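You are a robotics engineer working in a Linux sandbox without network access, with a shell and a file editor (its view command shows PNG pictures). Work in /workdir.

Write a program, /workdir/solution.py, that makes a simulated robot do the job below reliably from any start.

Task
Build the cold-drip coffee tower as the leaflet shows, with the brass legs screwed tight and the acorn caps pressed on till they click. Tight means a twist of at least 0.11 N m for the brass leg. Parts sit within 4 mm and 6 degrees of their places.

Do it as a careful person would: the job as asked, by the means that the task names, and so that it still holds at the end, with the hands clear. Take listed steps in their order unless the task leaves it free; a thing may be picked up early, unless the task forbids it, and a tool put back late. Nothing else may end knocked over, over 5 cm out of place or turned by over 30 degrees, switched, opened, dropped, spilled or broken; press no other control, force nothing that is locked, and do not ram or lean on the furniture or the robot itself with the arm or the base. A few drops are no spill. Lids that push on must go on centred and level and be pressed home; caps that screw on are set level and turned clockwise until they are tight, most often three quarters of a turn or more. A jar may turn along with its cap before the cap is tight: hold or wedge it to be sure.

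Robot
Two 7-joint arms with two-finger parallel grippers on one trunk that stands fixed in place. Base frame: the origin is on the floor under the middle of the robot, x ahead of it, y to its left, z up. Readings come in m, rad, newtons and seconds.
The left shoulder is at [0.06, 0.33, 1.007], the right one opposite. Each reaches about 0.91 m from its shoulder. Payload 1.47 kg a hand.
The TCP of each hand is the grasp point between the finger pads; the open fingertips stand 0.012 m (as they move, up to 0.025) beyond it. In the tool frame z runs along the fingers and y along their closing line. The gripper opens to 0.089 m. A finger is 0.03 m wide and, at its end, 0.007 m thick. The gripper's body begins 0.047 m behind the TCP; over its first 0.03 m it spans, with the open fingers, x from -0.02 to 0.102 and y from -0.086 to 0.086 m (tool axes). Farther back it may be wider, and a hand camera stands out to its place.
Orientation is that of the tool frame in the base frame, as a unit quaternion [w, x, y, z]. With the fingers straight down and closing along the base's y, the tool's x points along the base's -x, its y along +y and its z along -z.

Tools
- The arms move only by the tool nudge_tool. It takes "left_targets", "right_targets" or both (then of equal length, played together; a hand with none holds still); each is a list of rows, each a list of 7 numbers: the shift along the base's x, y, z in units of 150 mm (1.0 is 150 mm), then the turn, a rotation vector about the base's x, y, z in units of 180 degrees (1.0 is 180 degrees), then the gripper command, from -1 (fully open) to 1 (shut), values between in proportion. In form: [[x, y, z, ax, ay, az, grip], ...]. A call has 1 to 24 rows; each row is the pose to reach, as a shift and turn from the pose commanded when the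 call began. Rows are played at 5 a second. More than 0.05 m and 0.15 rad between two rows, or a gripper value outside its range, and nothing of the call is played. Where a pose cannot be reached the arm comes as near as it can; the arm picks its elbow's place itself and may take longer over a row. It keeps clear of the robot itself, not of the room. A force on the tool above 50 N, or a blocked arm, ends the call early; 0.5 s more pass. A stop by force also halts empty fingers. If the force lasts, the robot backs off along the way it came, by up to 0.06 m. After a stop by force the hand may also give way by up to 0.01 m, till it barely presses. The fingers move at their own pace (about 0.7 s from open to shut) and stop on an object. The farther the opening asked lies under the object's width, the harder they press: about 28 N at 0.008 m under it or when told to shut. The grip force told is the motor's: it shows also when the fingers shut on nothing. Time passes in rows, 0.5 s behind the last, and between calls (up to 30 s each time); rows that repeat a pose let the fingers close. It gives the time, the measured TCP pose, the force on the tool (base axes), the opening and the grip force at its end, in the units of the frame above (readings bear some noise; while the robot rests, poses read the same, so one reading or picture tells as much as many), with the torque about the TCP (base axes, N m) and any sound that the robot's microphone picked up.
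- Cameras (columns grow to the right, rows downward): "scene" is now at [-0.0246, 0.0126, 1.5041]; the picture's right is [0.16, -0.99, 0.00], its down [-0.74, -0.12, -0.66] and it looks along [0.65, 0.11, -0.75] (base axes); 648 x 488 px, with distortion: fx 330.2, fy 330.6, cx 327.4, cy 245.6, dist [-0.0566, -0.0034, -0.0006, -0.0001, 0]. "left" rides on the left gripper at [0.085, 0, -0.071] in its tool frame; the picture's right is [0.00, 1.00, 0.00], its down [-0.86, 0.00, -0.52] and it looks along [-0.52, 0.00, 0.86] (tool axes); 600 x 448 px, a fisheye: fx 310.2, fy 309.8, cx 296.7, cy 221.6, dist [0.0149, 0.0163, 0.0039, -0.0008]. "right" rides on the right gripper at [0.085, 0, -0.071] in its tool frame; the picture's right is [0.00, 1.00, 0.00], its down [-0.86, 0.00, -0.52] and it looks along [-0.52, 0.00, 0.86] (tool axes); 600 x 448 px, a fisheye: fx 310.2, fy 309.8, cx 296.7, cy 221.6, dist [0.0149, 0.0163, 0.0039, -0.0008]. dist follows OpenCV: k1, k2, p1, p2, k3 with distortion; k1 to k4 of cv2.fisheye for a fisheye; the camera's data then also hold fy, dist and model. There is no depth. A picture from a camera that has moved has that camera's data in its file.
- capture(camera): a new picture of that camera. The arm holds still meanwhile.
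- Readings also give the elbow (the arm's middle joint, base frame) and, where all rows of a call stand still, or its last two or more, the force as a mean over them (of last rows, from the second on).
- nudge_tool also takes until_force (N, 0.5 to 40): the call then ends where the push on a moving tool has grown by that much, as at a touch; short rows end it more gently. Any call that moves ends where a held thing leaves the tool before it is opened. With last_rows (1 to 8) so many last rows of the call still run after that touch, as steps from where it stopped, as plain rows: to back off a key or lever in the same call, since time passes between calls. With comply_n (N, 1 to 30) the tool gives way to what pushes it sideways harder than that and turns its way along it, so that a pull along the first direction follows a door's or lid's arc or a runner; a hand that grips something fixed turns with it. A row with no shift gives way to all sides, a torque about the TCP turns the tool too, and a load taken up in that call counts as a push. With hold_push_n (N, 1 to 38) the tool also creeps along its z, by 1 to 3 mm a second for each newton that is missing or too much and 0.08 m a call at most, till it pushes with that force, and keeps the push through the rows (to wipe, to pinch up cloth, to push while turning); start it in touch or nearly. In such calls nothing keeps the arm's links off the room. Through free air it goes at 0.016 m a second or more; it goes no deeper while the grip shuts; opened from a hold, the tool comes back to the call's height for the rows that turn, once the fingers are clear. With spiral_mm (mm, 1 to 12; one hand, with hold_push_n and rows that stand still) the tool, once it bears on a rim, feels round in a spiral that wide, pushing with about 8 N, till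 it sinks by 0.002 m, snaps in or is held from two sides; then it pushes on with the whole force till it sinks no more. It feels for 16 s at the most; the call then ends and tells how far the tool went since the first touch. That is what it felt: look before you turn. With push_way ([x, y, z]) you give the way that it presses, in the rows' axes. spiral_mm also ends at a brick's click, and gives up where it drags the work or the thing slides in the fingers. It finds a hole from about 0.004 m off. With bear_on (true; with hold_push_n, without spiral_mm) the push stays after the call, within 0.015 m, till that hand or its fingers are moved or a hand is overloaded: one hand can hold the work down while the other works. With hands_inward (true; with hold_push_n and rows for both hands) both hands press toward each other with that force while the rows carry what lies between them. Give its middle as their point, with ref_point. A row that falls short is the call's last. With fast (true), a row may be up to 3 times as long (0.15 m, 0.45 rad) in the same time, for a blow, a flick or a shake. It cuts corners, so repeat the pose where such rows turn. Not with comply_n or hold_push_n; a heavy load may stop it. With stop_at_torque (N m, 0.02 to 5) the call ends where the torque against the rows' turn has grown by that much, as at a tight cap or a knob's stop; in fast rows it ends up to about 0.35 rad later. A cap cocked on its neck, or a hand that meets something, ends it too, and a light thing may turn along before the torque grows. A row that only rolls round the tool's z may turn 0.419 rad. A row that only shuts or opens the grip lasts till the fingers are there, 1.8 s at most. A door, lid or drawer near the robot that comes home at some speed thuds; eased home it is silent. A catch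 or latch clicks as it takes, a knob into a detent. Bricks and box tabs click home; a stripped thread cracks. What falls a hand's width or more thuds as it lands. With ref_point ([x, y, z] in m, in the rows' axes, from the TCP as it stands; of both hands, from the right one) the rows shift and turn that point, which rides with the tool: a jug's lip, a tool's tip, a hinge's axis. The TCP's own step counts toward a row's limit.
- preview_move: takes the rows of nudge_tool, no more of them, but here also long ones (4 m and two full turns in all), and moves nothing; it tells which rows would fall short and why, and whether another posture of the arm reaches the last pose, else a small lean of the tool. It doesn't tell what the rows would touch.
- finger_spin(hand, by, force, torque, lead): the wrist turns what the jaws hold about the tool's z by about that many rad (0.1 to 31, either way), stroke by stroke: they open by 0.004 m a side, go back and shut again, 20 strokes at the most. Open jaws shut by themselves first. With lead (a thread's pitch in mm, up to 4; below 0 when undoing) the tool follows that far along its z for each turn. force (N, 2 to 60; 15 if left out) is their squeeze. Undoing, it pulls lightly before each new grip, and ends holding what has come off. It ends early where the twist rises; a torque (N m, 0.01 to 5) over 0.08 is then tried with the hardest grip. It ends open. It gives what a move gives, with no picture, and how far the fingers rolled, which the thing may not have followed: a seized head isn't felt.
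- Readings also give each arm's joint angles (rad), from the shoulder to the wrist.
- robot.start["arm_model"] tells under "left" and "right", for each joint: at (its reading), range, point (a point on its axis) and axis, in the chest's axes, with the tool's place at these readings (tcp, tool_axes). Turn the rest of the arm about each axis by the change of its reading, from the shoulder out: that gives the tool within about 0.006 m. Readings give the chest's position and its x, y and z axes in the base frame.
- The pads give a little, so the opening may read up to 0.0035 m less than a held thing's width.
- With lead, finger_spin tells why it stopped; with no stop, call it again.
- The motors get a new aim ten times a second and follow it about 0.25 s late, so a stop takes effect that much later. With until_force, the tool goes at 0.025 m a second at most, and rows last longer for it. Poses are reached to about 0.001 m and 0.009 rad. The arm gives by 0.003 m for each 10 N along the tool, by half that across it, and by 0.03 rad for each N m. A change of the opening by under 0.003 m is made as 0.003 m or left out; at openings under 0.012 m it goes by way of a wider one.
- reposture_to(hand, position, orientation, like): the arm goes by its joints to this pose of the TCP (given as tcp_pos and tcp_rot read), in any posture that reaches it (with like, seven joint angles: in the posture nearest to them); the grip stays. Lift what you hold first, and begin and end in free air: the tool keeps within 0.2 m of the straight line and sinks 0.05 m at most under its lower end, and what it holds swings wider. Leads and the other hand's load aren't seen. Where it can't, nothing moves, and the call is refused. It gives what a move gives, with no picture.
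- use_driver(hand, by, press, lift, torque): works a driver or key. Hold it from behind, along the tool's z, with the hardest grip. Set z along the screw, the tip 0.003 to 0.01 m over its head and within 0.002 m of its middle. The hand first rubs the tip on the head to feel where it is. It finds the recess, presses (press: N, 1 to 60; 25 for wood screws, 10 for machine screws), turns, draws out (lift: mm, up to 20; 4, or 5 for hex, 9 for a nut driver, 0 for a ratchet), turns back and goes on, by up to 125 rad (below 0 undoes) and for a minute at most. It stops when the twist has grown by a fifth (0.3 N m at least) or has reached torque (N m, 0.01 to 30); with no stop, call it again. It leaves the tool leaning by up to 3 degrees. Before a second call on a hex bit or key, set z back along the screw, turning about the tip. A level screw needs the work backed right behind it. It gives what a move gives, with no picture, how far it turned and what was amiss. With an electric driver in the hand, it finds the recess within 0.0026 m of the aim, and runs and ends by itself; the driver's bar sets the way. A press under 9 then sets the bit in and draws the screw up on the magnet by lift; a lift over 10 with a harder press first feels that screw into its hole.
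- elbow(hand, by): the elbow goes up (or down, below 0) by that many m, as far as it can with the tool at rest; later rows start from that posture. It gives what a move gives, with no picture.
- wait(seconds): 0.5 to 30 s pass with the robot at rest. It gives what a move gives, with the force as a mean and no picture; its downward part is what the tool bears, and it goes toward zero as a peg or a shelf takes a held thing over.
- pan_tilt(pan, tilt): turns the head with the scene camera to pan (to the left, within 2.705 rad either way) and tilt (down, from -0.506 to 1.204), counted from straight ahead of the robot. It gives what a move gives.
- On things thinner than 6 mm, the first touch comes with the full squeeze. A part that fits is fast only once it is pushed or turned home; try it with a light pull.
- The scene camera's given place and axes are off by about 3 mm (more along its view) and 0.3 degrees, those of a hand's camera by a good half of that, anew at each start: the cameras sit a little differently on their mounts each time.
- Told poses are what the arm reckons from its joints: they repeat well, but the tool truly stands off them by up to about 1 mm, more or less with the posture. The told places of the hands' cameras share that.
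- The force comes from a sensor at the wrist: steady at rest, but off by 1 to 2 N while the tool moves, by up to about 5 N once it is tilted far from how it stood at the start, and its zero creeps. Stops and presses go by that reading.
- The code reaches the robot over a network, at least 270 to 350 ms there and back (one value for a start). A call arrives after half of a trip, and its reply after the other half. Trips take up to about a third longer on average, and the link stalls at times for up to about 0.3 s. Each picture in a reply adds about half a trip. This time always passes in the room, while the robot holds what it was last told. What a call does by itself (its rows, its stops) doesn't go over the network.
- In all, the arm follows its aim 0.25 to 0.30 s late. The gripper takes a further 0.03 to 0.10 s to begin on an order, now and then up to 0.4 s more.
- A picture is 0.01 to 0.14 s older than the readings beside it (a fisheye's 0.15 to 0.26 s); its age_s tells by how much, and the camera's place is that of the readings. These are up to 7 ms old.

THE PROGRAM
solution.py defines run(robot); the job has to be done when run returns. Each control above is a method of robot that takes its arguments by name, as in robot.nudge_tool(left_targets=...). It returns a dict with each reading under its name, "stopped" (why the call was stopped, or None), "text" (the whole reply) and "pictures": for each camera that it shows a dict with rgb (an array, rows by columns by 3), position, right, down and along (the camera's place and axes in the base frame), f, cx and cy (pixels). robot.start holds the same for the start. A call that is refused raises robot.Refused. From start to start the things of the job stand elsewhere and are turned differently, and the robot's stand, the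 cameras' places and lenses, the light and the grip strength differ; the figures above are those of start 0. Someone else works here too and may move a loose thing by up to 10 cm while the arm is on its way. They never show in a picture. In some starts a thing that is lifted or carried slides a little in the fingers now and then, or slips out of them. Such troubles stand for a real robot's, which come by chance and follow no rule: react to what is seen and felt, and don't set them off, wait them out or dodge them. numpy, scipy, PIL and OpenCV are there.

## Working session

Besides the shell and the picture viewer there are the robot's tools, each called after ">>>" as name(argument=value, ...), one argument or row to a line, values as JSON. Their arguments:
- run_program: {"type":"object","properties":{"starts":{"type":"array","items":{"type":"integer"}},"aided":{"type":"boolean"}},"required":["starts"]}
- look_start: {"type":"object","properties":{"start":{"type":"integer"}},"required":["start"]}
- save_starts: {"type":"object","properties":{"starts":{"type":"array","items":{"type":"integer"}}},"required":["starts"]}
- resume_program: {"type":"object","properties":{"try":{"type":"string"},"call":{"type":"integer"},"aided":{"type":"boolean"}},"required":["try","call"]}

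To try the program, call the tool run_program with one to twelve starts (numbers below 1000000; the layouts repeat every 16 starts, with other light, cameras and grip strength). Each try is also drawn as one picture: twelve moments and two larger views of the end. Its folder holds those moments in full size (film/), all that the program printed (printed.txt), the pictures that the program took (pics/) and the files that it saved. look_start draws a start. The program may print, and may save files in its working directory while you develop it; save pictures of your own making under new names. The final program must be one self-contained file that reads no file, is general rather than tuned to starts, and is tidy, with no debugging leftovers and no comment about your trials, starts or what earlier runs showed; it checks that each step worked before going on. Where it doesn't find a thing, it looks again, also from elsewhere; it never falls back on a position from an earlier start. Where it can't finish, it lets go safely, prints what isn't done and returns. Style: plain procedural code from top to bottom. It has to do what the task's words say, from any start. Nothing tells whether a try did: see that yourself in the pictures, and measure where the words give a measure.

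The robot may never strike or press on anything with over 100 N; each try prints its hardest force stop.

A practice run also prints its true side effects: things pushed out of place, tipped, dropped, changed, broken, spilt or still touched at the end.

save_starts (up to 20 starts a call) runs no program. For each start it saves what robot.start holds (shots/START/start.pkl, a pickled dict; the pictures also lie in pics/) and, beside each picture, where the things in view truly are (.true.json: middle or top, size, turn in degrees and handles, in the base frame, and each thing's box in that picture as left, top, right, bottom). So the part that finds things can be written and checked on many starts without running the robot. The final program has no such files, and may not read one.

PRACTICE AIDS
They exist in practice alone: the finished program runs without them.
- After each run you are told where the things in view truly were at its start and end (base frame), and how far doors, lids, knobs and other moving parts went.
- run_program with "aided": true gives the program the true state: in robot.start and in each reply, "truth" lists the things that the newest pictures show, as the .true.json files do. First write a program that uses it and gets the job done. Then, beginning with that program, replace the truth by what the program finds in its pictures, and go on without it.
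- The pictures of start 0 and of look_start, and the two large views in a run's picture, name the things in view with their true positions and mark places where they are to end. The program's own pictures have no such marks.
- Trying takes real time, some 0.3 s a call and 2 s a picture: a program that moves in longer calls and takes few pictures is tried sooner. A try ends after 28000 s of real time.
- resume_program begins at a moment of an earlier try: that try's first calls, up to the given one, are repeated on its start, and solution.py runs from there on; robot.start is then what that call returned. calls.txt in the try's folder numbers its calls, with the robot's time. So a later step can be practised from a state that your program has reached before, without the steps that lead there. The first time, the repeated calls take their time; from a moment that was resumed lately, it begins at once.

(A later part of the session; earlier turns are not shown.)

```bash
cd /workdir; wc -l src/*; tail -60 runs/014_start3/log.txt | cut -c1-400
```

```text
   66 src/a_cam.py
  172 src/b1_vis.py
  113 src/b2_parts.py
  176 src/c_arm.py
  115 src/d_plan.py
  245 src/e_handle.py
  207 src/f_steps.py
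 1094 total
     > ===== leg4 call 56
     > plan brass leg 0 take [ 0.5009  0.2745  0.866  -0.1251  0.    ] put [ 0.611   0.0227  0.888  -0.5087  0.    ] turns 0 0
  57  153.5 l 500.7 274.5 948.2 F[0.2, 0.0, 0.8] Tz0.01 gap40.5 J6,7 [1.0, -0.0]   
  58 capture left #20
     > sighted brass leg [-0.4325  0.2193  0.      0.    ] 0.6478 TRUE-est 0.5 0.2 z0.0 tilt 0
  59  155.6 l 500.8 274.6 948.2 F[0.2, -0.3, 0.7] Tz0.01 gap40.5 J6,7 [1.0, -0.0]   
  60  159.8 l 500.1 274.9 865.7 F[0.0, 0.0, 0.6] Tz0.01 gap40.5 J6,7 [0.8, -0.0] {'until_force': 3}  
  61  161.1 l 500.2 274.9 866.1 F[-0.1, -0.1, 0.7] Tz0.0 gap40.5 J6,7 [0.8, -0.0]   
  62 capture left #21
     > sighted brass leg [-0.2699 -0.1541  0.      0.    ] 0.7523 TRUE-est 0.8 0.4 z0.0 tilt 0
  63  163.1 l 500.2 274.8 866.0 F[0.0, 0.0, 0.2] Tz0.01 gap40.5 J6,7 [0.8, 0.0]   
  64  164.7 l 500.2 274.8 866.0 F[0.1, 0.1, 0.4] Tz0.01 gap17.7 J6,7 [0.8, 0.0]   
  65 capture left #22
     > hold brass leg [-1.3825 -0.0251] [-1.1028  0.    ] 0.3716 TRUE-est 0.7 0.3 z0.0 tilt 0
  66  167.7 l 500.0 275.0 905.8 F[-0.1, 0.0, -0.5] Tz0.01 gap17.7 J6,7 [0.9, 0.0]   
  67 capture left #23
     > hold brass leg [-0.7291 -0.361 ] [-0.657  0.   ] 0.2958 TRUE-est -0.1 0.0 z0.2 tilt 0
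  68  171.7 l 581.4 39.6 911.0 F[-0.2, -0.3, -0.9] Tz0.01 gap17.7 J6,7 [1.1, 0.1]   
  69 capture left #24
     > tower base [ 0.4531 -1.6792  0.      5.3253] 0.5466 TRUE-est 0.4 0.3 z0.0 tilt 0 yaw -0.6
  70  173.9 l 611.6 21.2 906.2 F[0.1, 0.1, -0.6] Tz0.02 gap17.7 J6,7 [1.2, 0.1]   
  71  175.3 l 611.5 21.2 898.8 F[0.2, -0.4, -0.6] Tz0.02 gap17.7 J6,7 [1.2, 0.1] {'until_force': 4}  
  72  176.7 l 611.7 21.1 899.0 F[0.2, -0.3, -0.4] Tz0.01 gap17.7 J6,7 [1.2, 0.1]   
  73 capture left #25
     > hold brass leg [-1.9485 -0.772 ] [-1.3805  0.    ] 0.3516 TRUE-est 0.3 0.1 z0.0 tilt 0
  74  178.7 l 611.7 21.1 899.0 F[0.1, -0.3, -0.5] Tz0.01 gap17.7 J6,7 [1.2, 0.1]   
  75  181.3 l 611.8 21.1 888.2 F[-0.6, 0.2, 0.7] Tz0.01 gap17.7 J6,7 [1.1, 0.1] {'until_force': 4} row 8 (left hand): TOUCH 
     > over seat [ 0.1427 -0.2841  0.2   ]
  76  242.9 l 612.4 20.9 885.5 F[0.0, -0.1, 0.4] Tz0.01 gap27.5 J6,7 [1.2, -2.9] {'by': 30, 'force': 15, 'torque': 0.17, 'lead': 1.0}  ['fingers rolled: 18.85', 'strokes: 7']
  77  284.1 l 612.7 20.6 884.2 F[-0.3, -0.3, 0.3] Tz-0.01 gap27.5 J6,7 [1.1, 0.1] {'by': 30, 'force': 15, 'torque': 0.17, 'lead': 1.0} the twist at the wrist rose to the torque asked for ['fingers rolled: 6.144', 'strokes: 5']
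     > rolled 24.99
  78  285.8 l 612.7 20.6 884.2 F[-0.2, -0.3, 0.2] Tz0.0 gap17.7 J6,7 [1.1, 0.1]   
  79  287.6 l 612.7 20.6 884.2 F[-0.4, -0.6, 0.1] Tz0.18 gap17.7 J6,7 [1.1, 0.1]   
  80  289.8 l 612.7 20.6 884.2 F[-0.6, -0.5, 0.4] Tz0.17 gap17.7 J6,7 [1.1, 0.0]   
  81  291.8 l 612.7 20.6 884.2 F[-0.4, -0.5, 0.4] Tz0.18 gap17.7 J6,7 [1.1, 0.0]   
  82  293.9 l 612.7 20.6 884.2 F[-0.1, -0.4, 0.3] Tz0.22 gap17.7 J6,7 [1.1, 0.0]   
  83  295.9 l 612.7 20.6 884.2 F[-0.5, -0.5, 0.4] Tz0.2 gap17.2 J6,7 [1.1, -0.0]   
  84  298.0 l 612.8 20.6 884.2 F[-0.4, -0.6, 0.4] Tz0.25 gap17.7 J6,7 [1.1, -0.0]   
  85  303.5 l 612.8 20.4 884.2 F[-0.3, -0.7, 0.5] Tz0.21 gap18.0 J6,7 [1.1, -0.3] {'stop_at_torque': 0.2}  
  86  305.0 l 612.8 20.4 884.2 F[-0.1, -0.4, 0.3] Tz-0.01 gap39.9 J6,7 [1.1, -0.3]   
Traceback (most recent call last):
  File "solution.py", line 1139, in run
    try: _run(p)
         ~~~~^^^
  File "solution.py", line 1104, in run
    step(left, right, world)
    ~~~~^^^^^^^^^^^^^^^^^^^^
  File "solution.py", line 1048, in screw_legs
    fit_four(left, world, LEG, BASE, screw_tight)
    ~~~~~~~~^^^^^^^^^^^^^^^^^^^^^^^^^^^^^^^^^^^^^
  File "solution.py", line 1040, in fit_four
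    fit(arm, world, stock[0 if part is LEG else -1], host, corner, fasten)
    ~~~^^^^^^^^^^^^^^^^^^^^^^^^^^^^^^^^^^^^^^^^^^^^^^^^^^^^^^^^^^^^^^^^^^^
  File "solution.py", line 885, in fit
    fasten(arm, world, thing, seat)
    ~~~~~~^^^^^^^^^^^^^^^^^^^^^^^^^
  File "solution.py", line 1020, in screw_tight
    raise Unfinished('a brass leg does not tighten')
<run_path>.Unfinished: a brass leg does not tighten
```

```bash
cd /workdir; cat src/c_arm.py src/d_plan.py
```

```text
# ------------------------------------------------------------------ moving

FULL_OPENING = 0.089


class Unfinished(Exception):
    """A step of the job that cannot be completed."""


class Slipped(Exception):
    """The held part has left the fingers."""


def aim(heading, tilt=0.0):
    """Fingers down and the camera towards the heading; the tilt swings the fingertips that way."""
    return Rotation.from_euler('xyz', [np.pi, -tilt, heading])


def bearing(arm, point):
    return float(np.arctan2(point[1] - arm['shoulder'][1], point[0] - arm['shoulder'][0]))


def fingertip(gap):
    """How far the fingertips stand beyond the TCP."""
    return np.sqrt(0.055 ** 2 - (gap / 2 - 0.009) ** 2) - 0.030


def tip_depth(gap, tilt):
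    """How far the lowest corner of the fingers hangs below the TCP."""
    return fingertip(gap) * np.cos(tilt) + 0.015 * abs(np.sin(tilt))


def hand_boxes(gap):
    """Fingers, knuckles, links, body and camera as (low corner, high corner) in tool axes."""
    tip, y = fingertip(gap), gap / 2
    half = [([-0.015, y, tip - 0.04], [0.015, y + 0.011, tip]),
            ([-0.018, y, tip - 0.075], [0.018, y + 0.026, tip - 0.036]),
            ([-0.018, 0.01, -0.09], [0.018, max(0.06, y + 0.04), tip - 0.068])]
    other = [([a[0], -b[1], a[2]], [b[0], -a[1], b[2]]) for a, b in half]
    return half + other + [([-0.021, -0.05, -0.08], [0.037, 0.05, -0.047]),
                           ([-0.038, -0.062, -0.16], [0.038, 0.062, -0.077]),
                           ([0.06, -0.024, -0.1], [0.103, 0.024, -0.05])]


def box_points(low, high, spacing):
    lines = [np.linspace(a, b, 2 + int((b - a) / spacing)) for a, b in zip(low, high)]
    return np.stack(np.meshgrid(*lines), -1).reshape(-1, 3)


def in_reach(arm, pose):
    axis = aim(*pose[3:]).apply(UP)
    to_shoulder = arm['shoulder'] - (pose[:3] - 0.247 * axis)
    along = to_shoulder @ axis
    return np.hypot(along, np.linalg.norm(to_shoulder - along * axis) - 0.076) < 0.630


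def leaning(arm, pose):
    """The pose with just enough tilt to be in reach."""
    for tilt in np.arange(pose[4], 1.0, 0.02):
        if in_reach(arm, np.append(pose[:4], tilt)):
            return np.append(pose[:4], tilt)
    raise Unfinished(f"the {arm['name']} arm cannot reach {np.round(pose[:3], 2)}")


def new_arm(robot, name):
    side = 1 if name == 'left' else -1
    arm = {'robot': robot, 'name': name, 'side': side, 'shoulder': np.array([0.06, 0.33 * side, 1.007]),
           'mount': np.zeros(6), 'opening': FULL_OPENING, 'held': None, 'load': np.zeros((0, 3))}
    note(arm, robot.start)
    accept_pose(arm)
    return arm


def note(arm, reply):
    name = arm['name']
    arm.update(position=np.array(reply[name + '_tcp_pos']),
               rotation=Rotation.from_quat(np.roll(reply[name + '_tcp_rot'], -1)),
               force=np.array(reply[name + '_contact_force']), twist=reply[name + '_wrist_torque'][2],
               gap=reply[name + '_finger_gap'], wrist=reply[name + '_joint angles'][6],
               stopped=reply.get('stopped'), text=reply.get('text', ''))


def accept_pose(arm):
    """Takes the measured pose as the commanded one. The heading counts the wrist's whole turn."""
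    x, y, z = arm['rotation'].as_matrix().T
    rough = bearing(arm, arm['position']) + arm['side'] * arm['wrist']
    heading = rough + wrap(np.arctan2(y[0], -y[1]) - rough)
    arm.update(goal=arm['position'], goal_rotation=arm['rotation'], heading=heading,
               tilt=float(np.arctan2(x[2], -z[2])))


def play(arm, poses, **options):
    """One call of nudge_tool with a row for each pose; True if it ran to its end."""
    grip = float(np.clip(1 - 2 * arm['opening'] / FULL_OPENING, -1, 1))
    rows = [[*((pose[:3] - arm['goal']) / 0.15).tolist(),
             *((aim(*pose[3:]) * arm['goal_rotation'].inv()).as_rotvec() / np.pi).tolist(), grip]
            for pose in poses]
    note(arm, arm['robot'].nudge_tool(**{arm['name'] + '_targets': rows}, **options))
    last = poses[-1]
    arm.update(goal=last[:3], goal_rotation=aim(*last[3:]), heading=last[3], tilt=last[4])
    complete = not arm['stopped'] and 'out of reach' not in arm['text']
    if not complete or 'hold_push_n' in options:
        accept_pose(arm)
    return complete


def pose_of(arm):
    return np.array([*arm['goal'], arm['heading'], arm['tilt']])


def follow(arm, poses, step=0.04, turn=0.14, rest=0, **options):
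    """Moves in straight lines through (x, y, z, heading, tilt) poses; True if it got to the last."""
    rows, start = [], pose_of(arm)
    for end in poses:
        way = end - start
        count = int(np.ceil(max(np.linalg.norm(way[:3]) / step, np.linalg.norm(way[3:]) / turn, 1e-6)))
        rows += list(np.linspace(start, end, count + 1)[1:])
        start = end
    rows += [start] * rest
    return all(play(arm, batch, **options) for batch in np.array_split(rows, int(np.ceil(len(rows) / 21))))


def shifted(arm, x=0.0, y=0.0, z=0.0, heading=0.0):
    return pose_of(arm) + [x, y, z, heading, 0]


def travel(arm, poses, rest=0, **options):
    """A move through free air, after which the readings correct the reckoned command."""
    if not follow(arm, poses, rest=rest, **options):
        if 'left the tool' in arm['text']:
            raise Slipped
        raise Unfinished(f"the {arm['name']} arm was stopped: {arm['stopped'] or 'out of reach'}")
    if rest:
        error = arm['position'] - arm['goal']
        lag = (arm['rotation'] * arm['goal_rotation'].inv()).as_rotvec()
        arm['goal'] = arm['goal'] + error * (1.0 if np.linalg.norm(error) > 0.0013 else 0.3)
        arm['goal_rotation'] = Rotation.from_rotvec(0.5 * lag) * arm['goal_rotation']


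def settle(arm, pose):
    """Moves to a pose and trims it to within a millimetre."""
    travel(arm, [pose], step=0.02, rest=2)
    if np.linalg.norm(arm['position'] - pose[:3]) > 0.0009:
        travel(arm, [pose], rest=1)


def feel(arm, pose, force=4, step=0.002):
    """Moves gently towards a pose; True if something was touched on the way."""
    touched = not follow(arm, [pose], step=step, until_force=force)
    if touched and 'left the tool' in arm['text']:
        raise Slipped
    return touched


def jaws(arm, opening):
    arm['opening'] = opening
    follow(arm, [pose_of(arm)])


def masked(view, points):
    """The view without what a convex body with these points hides."""
    hidden = np.zeros(view['clear'].shape, np.uint8)
    cv2.fillConvexPoly(hidden, cv2.convexHull(project(view, points).astype(np.int32)), 1)
    clear = view['clear'] * (1 - cv2.dilate(hidden, np.ones((7, 7))))
    return {**view, 'clear': clear, 'field': view['field'] * clear[..., None]}


def look(arm):
    """A view from the hand's camera, without the hand itself and the lens's dark corners."""
    picture = arm['robot'].capture(camera=arm['name'])['pictures'][arm['name']]
    clear = np.zeros(picture['rgb'].shape[:2], np.float32)
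    cv2.circle(clear, (int(picture['cx']), int(picture['cy'])), int(1.1 * picture['f']), 1, -1)
    view = remounted(prepare(picture, cv2.erode(clear, np.ones((7, 7)), borderValue=0)), arm['mount'])
    for low, high in hand_boxes(arm['gap'])[:-2]:
        view = masked(view, arm['position'] + arm['rotation'].apply(box_points(low, high, 0.02)))
    return view
# ------------------------------------------------------------ keeping clear
# A thing is {'part', 'place', 'built'}. A solid is a column on the table:
# (place, half sizes, rounding radius, z of its top).

def solid_of(thing):
    part, place = thing['part'], thing['place']
    return place, np.array(part.get('half', (0, 0))), part.get('radius', 0), place[2] + part['height']


def solids(world, but=None):
    return world['fixtures'] + [solid_of(thing) for thing in world['things'] if thing is not but]


def aside(points, solid):
    """How far points lie beside a solid."""
    place, half, radius, _ = solid
    local = np.abs(turned((points[:, :2] - place[:2]).T, -place[3]).T) - half
    return np.linalg.norm(np.maximum(local, 0), axis=1) + np.minimum(local.max(1), 0) - radius


def hull_points(part, place):
    if 'half' in part:
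        flat = box_points([-part['half'][0], -part['half'][1], 0], [*part['half'], 0], 0.015)[:, :2]
    else:
        flat = part['radius'] * np.vstack([direction(np.arange(12) * np.pi / 6).T, [0, 0]])
    flat = place[:2] + turned(flat.T, place[3]).T
    return np.vstack([np.c_[flat, np.full(len(flat), place[2] + z)] for z in (0, part['height'])])


def hand_points(gap):
    return np.vstack([box_points(low, high, 0.014) for low, high in hand_boxes(gap)])


def crowding(points, pose, columns):
    """How much the hand at a pose lacks of a comfortable distance from the solids."""
    points = pose[:3] + aim(*pose[3:]).apply(points)
    rooms = [np.maximum(aside(points, solid), points[:, 2] - solid[3]).min()
             for solid in columns if apart(solid[0], pose) < 0.35]
    return sum(max(0, 0.012 - room) + 10 * max(0, -room) for room in rooms)


def safe_height(points, pose, columns, margin=0.015):
    """The lowest z of the TCP at which the hand and its load pass over everything."""
    points = aim(*pose[3:]).apply(points) + [*pose[:2], 0]
    height = TRAY + margin - points[:, 2].min()
    for solid in columns:
        near = aside(points, solid) < margin
        if near.any():
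            height = max(height, solid[3] + margin - points[near, 2].min())
    return height


def go(arm, world, end, rest=2):
    """Goes over everything in the way to a pose, or to the lowest safe height above it."""
    start, end = pose_of(arm), np.array(end, float)
    points = np.vstack([hand_points(arm['gap']), hand_points(max(arm['opening'], arm['gap'])), arm['load']])
    columns = solids(world, arm['held'])
    count = 2 + int(max(apart(start, end) / 0.03, np.linalg.norm(end[3:] - start[3:]) / 0.13))
    poses = np.linspace(start, end, count)
    need = np.array([safe_height(points, pose, columns) for pose in poses])
    last = np.append(end[:2], [max(end[2], need[-1]), *end[3:]])
    need = np.max([need, np.r_[need[0], need[:-1]], np.r_[need[1:], need[-1]], poses[:, 2]], 0)
    poses[:, 2] = np.minimum(np.maximum.accumulate(need), np.maximum.accumulate(need[::-1])[::-1])
    travel(arm, [leaning(arm, pose) for pose in [*poses, last]], rest=rest)


def over(arm, xy, z, turn=0.0, tilt=0.0):
    return np.array([xy[0], xy[1], z, bearing(arm, xy) + turn, tilt])


def park(arm, world):
    arm['opening'] = FULL_OPENING if arm['held'] is None and arm['gap'] < 0.005 else arm['opening']
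    go(arm, world, over(arm, [0.40, 0.42 * arm['side']], 1.1), rest=0)


def grips(arm, part, place, tilt):
    """Ways to hold a part that stands at a place, as (kind, pose); one kind is one hold on the part."""
    z = place[2] + part['tip'] + tip_depth(part['width'], tilt)
    if 'half' not in part:
        return [(0, over(arm, place, z, turn, tilt)) for turn in np.arange(-8, 9) * 0.2]
    ways = []
    for across in place[3] + np.array([0.5, -0.5]) * np.pi:
        xy = place[:2] - (part['half'][1] - part['width'] / 2) * direction(across)
        for side in (1, -1):
            ways.append((side, over(arm, xy, z, wrap(across + side * np.pi / 2 - bearing(arm, xy)), tilt)))
    return [way for way in ways if tilt == 0 and abs(way[1][3] - bearing(arm, way[1])) < 2.5]


def plan_carry(arm, world, thing, seat):
    """The poses in which to take a thing and to set it on its seat, with the same tilt and hold."""
    part, columns = thing['part'], solids(world, thing)
    points = hand_points(part['opening'])

    def ranked(place, tilt, lift):
        ways = []
        for kind, pose in grips(arm, part, place, tilt):
            if in_reach(arm, pose) and in_reach(arm, pose + [0, 0, lift, 0, 0]):
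                turn = abs(pose[3] - bearing(arm, pose))
                ways.append((kind, pose, turn * (0.15 + tilt) + 60 * crowding(points, pose, columns)))
        return ways

    plans = []
    for tilt in np.arange(0, 0.85, 0.05):
        if plans and tilt > min(plan[0] for plan in plans):
            break
        settings = ranked(seat, tilt, part['depth'] + 0.015)
        plans += [(tilt + cost + more, take, put) for kind, take, cost in ranked(thing['place'], tilt, 0.04)
                  for same, put, more in settings if kind == same]
    if not plans:
        raise Unfinished(f"the {part['name']} or its seat is out of reach")
    cost, take, put = min(plans, key=lambda plan: plan[0])
    dbg('plan', part['name'], cost, 'take', take, 'put', put, 'turns', take[3] - bearing(arm, take), put[3] - bearing(arm, put))
    if cost > 5:
        raise Unfinished(f"there is no room for the hand at the {part['name']}")
    return take, put
```

```bash
cd /workdir; cat src/e_handle.py src/f_steps.py
```

```text
# ---------------------------------------------------------------- handling

def look_at(arm, world, xy, z, turn=0.0, tilt=0.3):
    go(arm, world, over(arm, xy, z, turn, tilt))
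    return look(arm)


def taken(world, place, but):
    """Whether another thing stands at a place."""
    return any(aside(place[None], solid_of(other))[0] < 0 and abs(other['place'][2] - place[2]) < 0.015
               for other in world['things'] if other is not but)


def hunt(arm, world, thing, around):
    """Looks for a loose thing from more and more sides until it is found."""
    part, views = thing['part'], []
    height = max(1.0, around[2] + 0.17)
    for x, y, radius in ((-0.03, 0, 0.125), (-0.09, 0.08, 0.125), (-0.09, -0.08, 0.2), (0.04, 0, 0.28)):
        views.append(look_at(arm, world, around[:2] + [x, y], height))
        found = [(place, score) for level in {around[2], part['level'], TRAY, TABLE}
                 for place, score in find(views[-3:], part, np.array([*around[:2], level, 0]), radius, 5)
                 if score > GOOD_MATCH + 0.08 and not taken(world, place, thing)]
        dbg('hunt', part['name'], found)
        if len(views) > 1 and found:
            thing['place'] = max(found, key=lambda item: item[1])[0]
            return
    raise Unfinished(f"the {part['name']} cannot be found")


def grasp(arm, world, thing, pose):
    """Shuts the jaws on a thing in a planned pose; False if the thing is not where it was."""
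    part = thing['part']
    grip = turned(pose[:2] - thing['place'][:2], -thing['place'][3]), pose[3] - thing['place'][3]

    def sighted(views):
        place, _ = track(views, part, thing['place'])
        score = match(views[-1:], part['model'], place)[0]
        dbg('sighted', part['name'], (place - thing['place']) * 1000, score, TRUTH(part, place))
        if score < GOOD_MATCH:
            return False
        thing['place'] = place
        pose[:2], pose[3] = place[:2] + turned(grip[0], place[3]), place[3] + grip[1]
        return True

    pose = pose.copy()
    arm['opening'] = part['opening']
    hover = part['height'] - part['tip'] + 0.02
    go(arm, world, pose + [0, 0, hover, 0, 0])
    views = [look(arm)]
    if not sighted(views):
        return False
    settle(arm, np.array([*pose[:2], arm['goal'][2], pose[3], arm['tilt']]))
    if not feel(arm, pose, force=3, step=0.005):
        travel(arm, [pose], rest=1)
        if sighted(views + [look(arm)]):
            settle(arm, pose)
            jaws(arm, 0.0)
            if abs(arm['gap'] - part['width']) < 0.005:
                return True
            jaws(arm, part['opening'])
    travel(arm, [leaning(arm, shifted(arm, z=hover))], step=0.01)
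    return False


def held_place(arm):
    """Where the held thing is, by the hold that was last measured."""
    hold = arm['hold']
    x, y, _ = arm['rotation'].as_matrix().T
    heading = arm['heading'] + wrap(np.arctan2(y[0], -y[1]) - arm['heading'])
    return np.array([*(arm['position'][:2] + turned(hold, heading)), arm['position'][2] + hold[2], heading + hold[3]])


def note_hold(arm, thing, place):
    offset = place[:3] - arm['position']
    arm.update(held=thing, hold=np.array([*turned(offset, -arm['heading']), offset[2], place[3] - arm['heading']]),
               load=arm['rotation'].inv().apply(hull_points(thing['part'], place) - arm['position']))


def drop_hold(arm):
    arm.update(held=None, load=np.zeros((0, 3)))


def check_hold(arm, view):
    """Measures anew how the held thing sits in the fingers."""
    thing = arm['held']
    part, expected = thing['part'], held_place(arm)
    if abs(arm['gap'] - part['width']) > 0.006:
        raise Slipped
    place, score = refine([view], part['model'], expected, (0.002, 0.002, 0.003, 0.02 * ('half' in part)),
                          reaches=(10, 6, 3, 2))
    dbg('hold', part['name'], turned(place - expected, -arm['heading']) * 1000, (place - expected)[2:] * 1000, score,
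        TRUTH(part, expected, arm['heading']))
    if 'half' in part and score > GOOD_MATCH:
        note_hold(arm, thing, place)


def lift(arm, thing):
    """Draws the gripped thing straight up from where it stands."""
    part, place = thing['part'], thing['place'].copy()
    if 'half' not in part:
        place[:2] += turned([0, turned(arm['position'] - place[:3], -arm['heading'])[1]], arm['heading'])
    note_hold(arm, thing, place)
    check_hold(arm, look(arm))
    travel(arm, [leaning(arm, shifted(arm, z=0.04))], step=0.008, rest=2)
    check_hold(arm, look(arm))


def seat_place(part, host, corner):
    x, y, _, yaw = host['place']
    return np.array([*(turned((0, 0) if corner is None else CORNERS[corner], yaw) + [x, y]), part['seat'], yaw])


def move_tower(world, old, new):
    """Moves everything built along with one of its parts."""
    old = old.copy()
    turn = wrap(new[3] - old[3], np.pi)
    for thing in world['things']:
        if thing['built']:
            x, y, z, yaw = thing['place']
            thing['place'] = np.array([*(new[:2] + turned([x, y] - old[:2], turn)), z, yaw + turn])


def sight_tower(world, view, host):
    """Corrects the tower's place by the part that is to carry the next one; False if it is not seen."""
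    place, score = track([view], host['part'], host['place'])
    if score < GOOD_MATCH:
        place, score = find([view], host['part'], host['place'], 0.11)[0]
        place[3] = place[3] if 'half' in host['part'] else host['place'][3]
    dbg('tower', host['part']['name'], (place - host['place']) * 1000, score, TRUTH(host['part'], place))
    if score >= GOOD_MATCH:
        move_tower(world, host['place'], place)
    return score >= GOOD_MATCH


def sight_seat(arm, world, part, host, corner, pose):
    """Measures a seat from close by, with the hand turned as it will be when it sets the part."""
    back = 0.025 + part.get('radius', 0) if arm['held'] else 0.0
    for turn, rise in ((0.0, 0.0), (0.8, 0.03), (-0.8, 0.06)):
        xy = seat_place(part, host, corner)[:2] - back * direction(pose[3] + turn)
        go(arm, world, [*xy, pose[2] + part['depth'] + 0.02 + rise, *pose[3:]])
        view = look(arm)
        if arm['held']:
            view = masked(view, arm['position'] + arm['rotation'].apply(arm['load']))
        if sight_tower(world, view, host):
            break
    else:
        raise Unfinished(f"the seat of the {part['name']} cannot be seen")
    seat = seat_place(part, host, corner)
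    if part is POST or part is CAP:
        top, score = refine([view], PIN_TOP, seat + [0, 0, part['depth'], 0], (0.0005, 0.0005, 0, 0), reaches=(3, 2, 1.5))
        dbg('pin', (top - seat)[:2] * 1000, score)
        seat[:2] = top[:2]
    elif 'half' in part:
        pins = at_corners(PIN_TOP, part['depth'])
        top, score = refine([view], pins, seat, (0.0005, 0.0005, 0, 0.005), reaches=(3, 2, 1.5))
        dbg('pins', (top - seat) * 1000, score)
        seat = top
    return seat


def seating_pose(arm, seat, pose):
    """The pose, turned about as planned, that puts the held thing on its seat."""
    hold, heading = arm['hold'], pose[3]
    if 'half' in arm['held']['part']:
        heading += wrap(seat[3] - hold[3] - heading, np.pi)
    return np.array([*(seat[:2] - turned(hold, heading)), seat[2] - hold[2], heading, pose[4]])


def set_down(arm, world, seat, pose):
    """Lowers the held thing onto its seat, feeling for the opening if need be; True if it went home."""
    part = arm['held']['part']
    above = [0, 0, part['depth'] + 0.008, 0, 0]
    go(arm, world, seating_pose(arm, seat, pose) + above, rest=0)
    if not feel(arm, seating_pose(arm, seat, pose) + above, step=0.005):
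        settle(arm, seating_pose(arm, seat, pose) + above)
        check_hold(arm, look(arm))
        settle(arm, seating_pose(arm, seat, pose) + above)
    home = seating_pose(arm, seat, pose)
    slack = max(0.0025, 0.4 * part['depth'])
    feel(arm, home - [0, 0, 0.004, 0, 0])
    dbg('over seat', (arm['position'] - home[:3]) * 1000)
    if arm['position'][2] > home[2] + slack and part is not CAP:
        follow(arm, [pose_of(arm)], rest=2, hold_push_n=8, spiral_mm=4, push_way=[0, 0, -1])
        if arm['position'][2] > home[2] + 0.002:
            feel(arm, shifted(arm, z=home[2] - 0.004 - arm['goal'][2]))
        dbg('after spiral', (arm['position'] - home[:3]) * 1000)
    return arm['position'][2] <= home[2] + slack or part is CAP


def let_go(arm):
    thing = arm['held']
    thing['place'] = held_place(arm)
    jaws(arm, thing['part']['opening'])
    drop_hold(arm)


def seated(arm, world, thing, seat):
    """Backs off from a thing that was let go, and looks whether it stands on its seat."""
    part = thing['part']
    thing['place'] = seat.copy()
    go(arm, world, shifted(arm, z=part['height'] - part['tip'] + 0.02))
    place, score = track([look(arm)], part, seat, radius=0.005, height=0.003)
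    dbg('seated', part['name'], (place - seat) * 1000, score, TRUTH(part, place))
    if score < GOOD_MATCH - 0.1:
        return False
    thing['place'] = place
    thing['built'] = apart(place, seat) < 0.0035 and abs(place[2] - seat[2]) < 0.004
    if thing['built']:
        place[2] = seat[2]
    return thing['built']


def fit(arm, world, thing, host, corner=None, fasten=None):
    """Takes a thing to its seat on the host, fastens it there and checks it, trying again as needed."""
    part = thing['part']
    for _ in range(5):
        take, put = plan_carry(arm, world, thing, seat_place(part, host, corner))
        if 'half' in part:
            seat = sight_seat(arm, world, part, host, corner, put)
        if not grasp(arm, world, thing, take):
            hunt(arm, world, thing, thing['place'])
            continue
        try:
            lift(arm, thing)
            for _ in range(3):
                if 'half' not in part:
                    seat = sight_seat(arm, world, part, host, corner, put)
                if set_down(arm, world, seat, put):
                    break
                travel(arm, [leaning(arm, shifted(arm, z=0.02))], step=0.005)
            else:
                raise Unfinished(f"the {part['name']} does not go onto its seat")
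            if fasten:
                fasten(arm, world, thing, seat)
            else:
                let_go(arm)
        except Slipped:
            dbg('SLIPPED')
            drop_hold(arm)
            hunt(arm, world, thing, np.array([*arm['position'][:2], part['level'], 0]))
            continue
        if seated(arm, world, thing, seat):
            return
        hunt(arm, world, thing, seat)
    raise Unfinished(f"the {part['name']} could not be fitted")
# ------------------------------------------------------------------- steps

def things_of(world, part, built):
    return [thing for thing in world['things'] if thing['part'] is part and thing['built'] == built]


def tray_solid(corners, top):
    side, end = corners[1] - corners[0], corners[2] - corners[1]
    place = np.array([*corners.mean(0), TABLE, np.arctan2(side[1], side[0])])
    return place, np.array([np.linalg.norm(side), np.linalg.norm(end)]) / 2, 0, top


def find_workplace(left, right, world):
    """Clears the head's view, then finds both trays and the base between them."""
    for arm in (left, right):
        travel(arm, [over(arm, [0.40, 0.42 * arm['side']], 1.1)])
    robot = left['robot']
    for pan, tilt in ((0.0, 0.8), (0.35, 0.9), (-0.35, 0.9), (0.0, 0.6)):
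        robot.pan_tilt(pan=pan, tilt=tilt)
        trays = find_trays(prepare(robot.capture(camera='scene')['pictures']['scene']))
        if len(trays) == 2:
            break
    else:
        raise Unfinished('the trays cannot be found')
    world['trays'] = trays
    world['fixtures'] = [tray_solid(corners, TRAY + LEG['height']) for corners in trays]
    base = {'part': BASE, 'place': np.array([*np.mean(trays, (0, 1)), TABLE, 0]), 'built': True}
    hunt(left, world, base, base['place'])
    world['things'].append(base)


def draw_base_near(left, right, world):
    """Slides the base by its ring to the front of the gap between the trays, where both hands reach it."""
    base, = things_of(world, BASE, True)
    fronts = [min(sorted(corners, key=lambda corner: corner[0])[:2], key=lambda corner: side * corner[1])
              for corners, side in zip(world['trays'], (1, -1))]
    goal = np.mean(fronts, 0) + [0.10, 0]
    for _ in range(6):
        left['opening'] = 0.0
        if not sight_tower(world, look_at(left, world, base['place'], 0.90, tilt=0), base):
            hunt(left, world, base, base['place'])
            continue
        if apart(base['place'], goal) < 0.015:
            return
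        before, way = base['place'], goal - base['place'][:2]
        pose = leaning(left, over(left, before[:2] + 0.015 * way / np.linalg.norm(way), 0.815))
        go(left, world, pose)
        if feel(left, pose, step=0.005) or not sight_tower(world, look(left), base) or apart(base['place'], before) > 0.005:
            continue
        if feel(left, shifted(left, z=TABLE + 0.019 + tip_depth(0, pose[4]) - pose[2]), force=3):
            follow(left, [shifted(left, *way)], step=0.0025, hold_push_n=6)
            follow(left, [shifted(left, *(-0.005 * way / np.linalg.norm(way)))])
            base['place'] = before + [*way, 0, 0]
        travel(left, [shifted(left, z=0.03)], step=0.01)
    raise Unfinished('the base cannot be drawn near')


def survey(arm, world, tray, wanted):
    """Calibrates a hand's camera on the base and finds the wanted (part, count) things in its tray."""
    base, = things_of(world, BASE, True)
    arm['opening'] = FULL_OPENING
    reach = min(apart(base['place'], arm['shoulder']), 0.675)
    xy = arm['shoulder'][:2] + reach * direction(bearing(arm, base['place']))
    views = [look_at(arm, world, xy, z, turn, 0) for turn, z in ((-2.3, 0.95), (-0.8, 0.87), (0.8, 0.95), (2.3, 0.87))]
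    if not sight_tower(world, views[2], base):
        raise Unfinished('the base is not where it was left')
    arm['mount'] = fit_mount(views, [(BASE, base['place'])], arm['mount'], (12, 8, 5, 3, 2))
    views = [remounted(view, arm['mount']) for view in views]
    known = [(BASE, track(views, BASE, base['place'])[0])]
    go(arm, world, over(arm, xy, 0.95), rest=0)
    corners, sights = world['trays'][tray], []
    for stands in (((0.1, 0), (0, 0), (-0.1, 0)), ((-0.1, 0.09), (0.05, 0.09), (0, -0.09))):
        sights += [look_at(arm, world, corners.mean(0) + shift, 1.0) for shift in stands]
        found = [(part, place) for part, count in wanted
                 for place, score in find(sights, part, np.array([*corners.mean(0), part['level'], 0]), 0.22, count)
                 if score > GOOD_MATCH + 0.05]
        if len(found) == sum(count for _, count in wanted):
            break
    else:
        raise Unfinished('not all parts can be found')
    arm['mount'] = fit_mount(views + sights, known + found, arm['mount'], (4, 3, 2, 1.5))
    sights = [remounted(view, arm['mount']) for view in sights]
    world['things'] += [{'part': part, 'place': track(sights, part, place)[0], 'built': False} for part, place in found]
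    dbg('mount', arm['mount'] * 1000)
    for thing in world['things']: dbg(thing['part']['name'], thing['place'], TRUTH(thing['part'], thing['place']))
    world['fixtures'][tray] = tray_solid(corners, TRAY)
    world['fixtures'] += [tray_solid(np.array([a, b, b, a]), TRAY + 0.012) for a, b in zip(corners, np.roll(corners, 1, 0))]
    world['fixtures'] += [(place, np.zeros(2), 0.019, TRAY + 0.03) for part, place in found if part is LEG or part is POST]
    park(arm, world)


def find_parts(left, right, world):
    survey(left, world, 0, [(LEG, 4), (WIDE, 1), (NARROW, 1)])
    survey(right, world, 1, [(POST, 4), (CAP, 4), (CARAFE, 1), (CUP, 1), (FILTER, 1), (TANK, 1), (LID, 1)])


def screw_tight(arm, world, thing, seat):
    """Screws down the leg that the hand has set on its stud."""
    if arm['tilt'] > 0.03:
        let_go(arm)
        upright = over(arm, thing['place'], seat[2] + LEG['tip'] + tip_depth(LEG['width'], 0))
        if not grasp(arm, world, thing, upright):
            return
    drop_hold(arm)
    rolled = 0.0
    for _ in range(4):
        note(arm, arm['robot'].finger_spin(hand=arm['name'], by=30, force=15, torque=0.17, lead=1.0))
        accept_pose(arm)
        rolled += abs(float(arm['text'].split('fingers rolled:')[1].split()[0]))
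        if 'twist' in arm['text']:
            break
    dbg('rolled', rolled)
    jaws(arm, 0.0)
    for i in range(DEV.get('curve', 0)):
        follow(arm, [shifted(arm, heading=-0.02)], turn=0.01, rest=3)
        if abs(arm['twist']) > 0.22: break
    DEV['curve'] = 0
    tight = not follow(arm, [shifted(arm, heading=-0.25)], turn=0.012, stop_at_torque=0.2)
    jaws(arm, LEG['opening'])
    seat[2] = TABLE + 0.024
    if not tight or rolled < 20:
        raise Unfinished('a brass leg does not tighten')


def press_cap(arm, world, thing, seat):
    for force in (8, 8, 8, 8, 8):
        feel(arm, shifted(arm, z=-0.015), force=force, step=0.001)
        click = 'click' in arm['text']
        follow(arm, [pose_of(arm)], rest=2)
        dbg('press', (held_place(arm) - seat)[:3] * 1000, arm['force'])
        if click or arm['force'][2] > 30:
            break
    let_go(arm)


def fit_four(arm, world, part, host, fasten=None):
    """Fits four like parts, the farthest first."""
    host, = things_of(world, host, True)
    for corner in sorted(range(4), key=lambda i: -apart(seat_place(part, host, i), arm['shoulder'])):
        stock = sorted(things_of(world, part, False), key=lambda thing: apart(thing['place'], arm['shoulder']))
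        DEV['save'](f"{part['name'][-3:]}{len(stock)}", world)
        fit(arm, world, stock[0 if part is LEG else -1], host, corner, fasten)


def fit_one(arm, world, part, host):
    fit(arm, world, things_of(world, part, False)[0], things_of(world, host, True)[0])


def screw_legs(left, right, world):
    fit_four(left, world, LEG, BASE, screw_tight)
    park(left, world)


def set_carafe(left, right, world):
    fit_one(right, world, CARAFE, BASE)
    park(right, world)


def lay_wide_shelf(left, right, world):
    fit_one(left, world, WIDE, BASE)
    park(left, world)


def set_cup(left, right, world):
    fit_one(right, world, CUP, WIDE)


def set_filter(left, right, world):
    fit_one(right, world, FILTER, CUP)


def set_posts(left, right, world):
    fit_four(right, world, POST, WIDE)
    park(right, world)


def lay_narrow_shelf(left, right, world):
    fit_one(left, world, NARROW, WIDE)
    park(left, world)


def press_caps(left, right, world):
    fit_four(right, world, CAP, NARROW, press_cap)


def set_tank(left, right, world):
    fit_one(right, world, TANK, NARROW)


def set_lid(left, right, world):
    fit_one(right, world, LID, TANK)
    park(right, world)


STEPS = [find_workplace, draw_base_near, find_parts, screw_legs, set_carafe, lay_wide_shelf, set_cup, set_filter,
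         set_posts, lay_narrow_shelf, press_caps, set_tank, set_lid]


def run(robot):
    left, right = new_arm(robot, 'left'), new_arm(robot, 'right')
    world = {'things': [], 'fixtures': []}
    first = DEV['load'](left, right, world)
    for number, step in enumerate(STEPS):
        if number < first: continue
        DEV['step'] = number; DEV['save'](step.__name__, world)
        step(left, right, world)
    print('The tower is built.')
```

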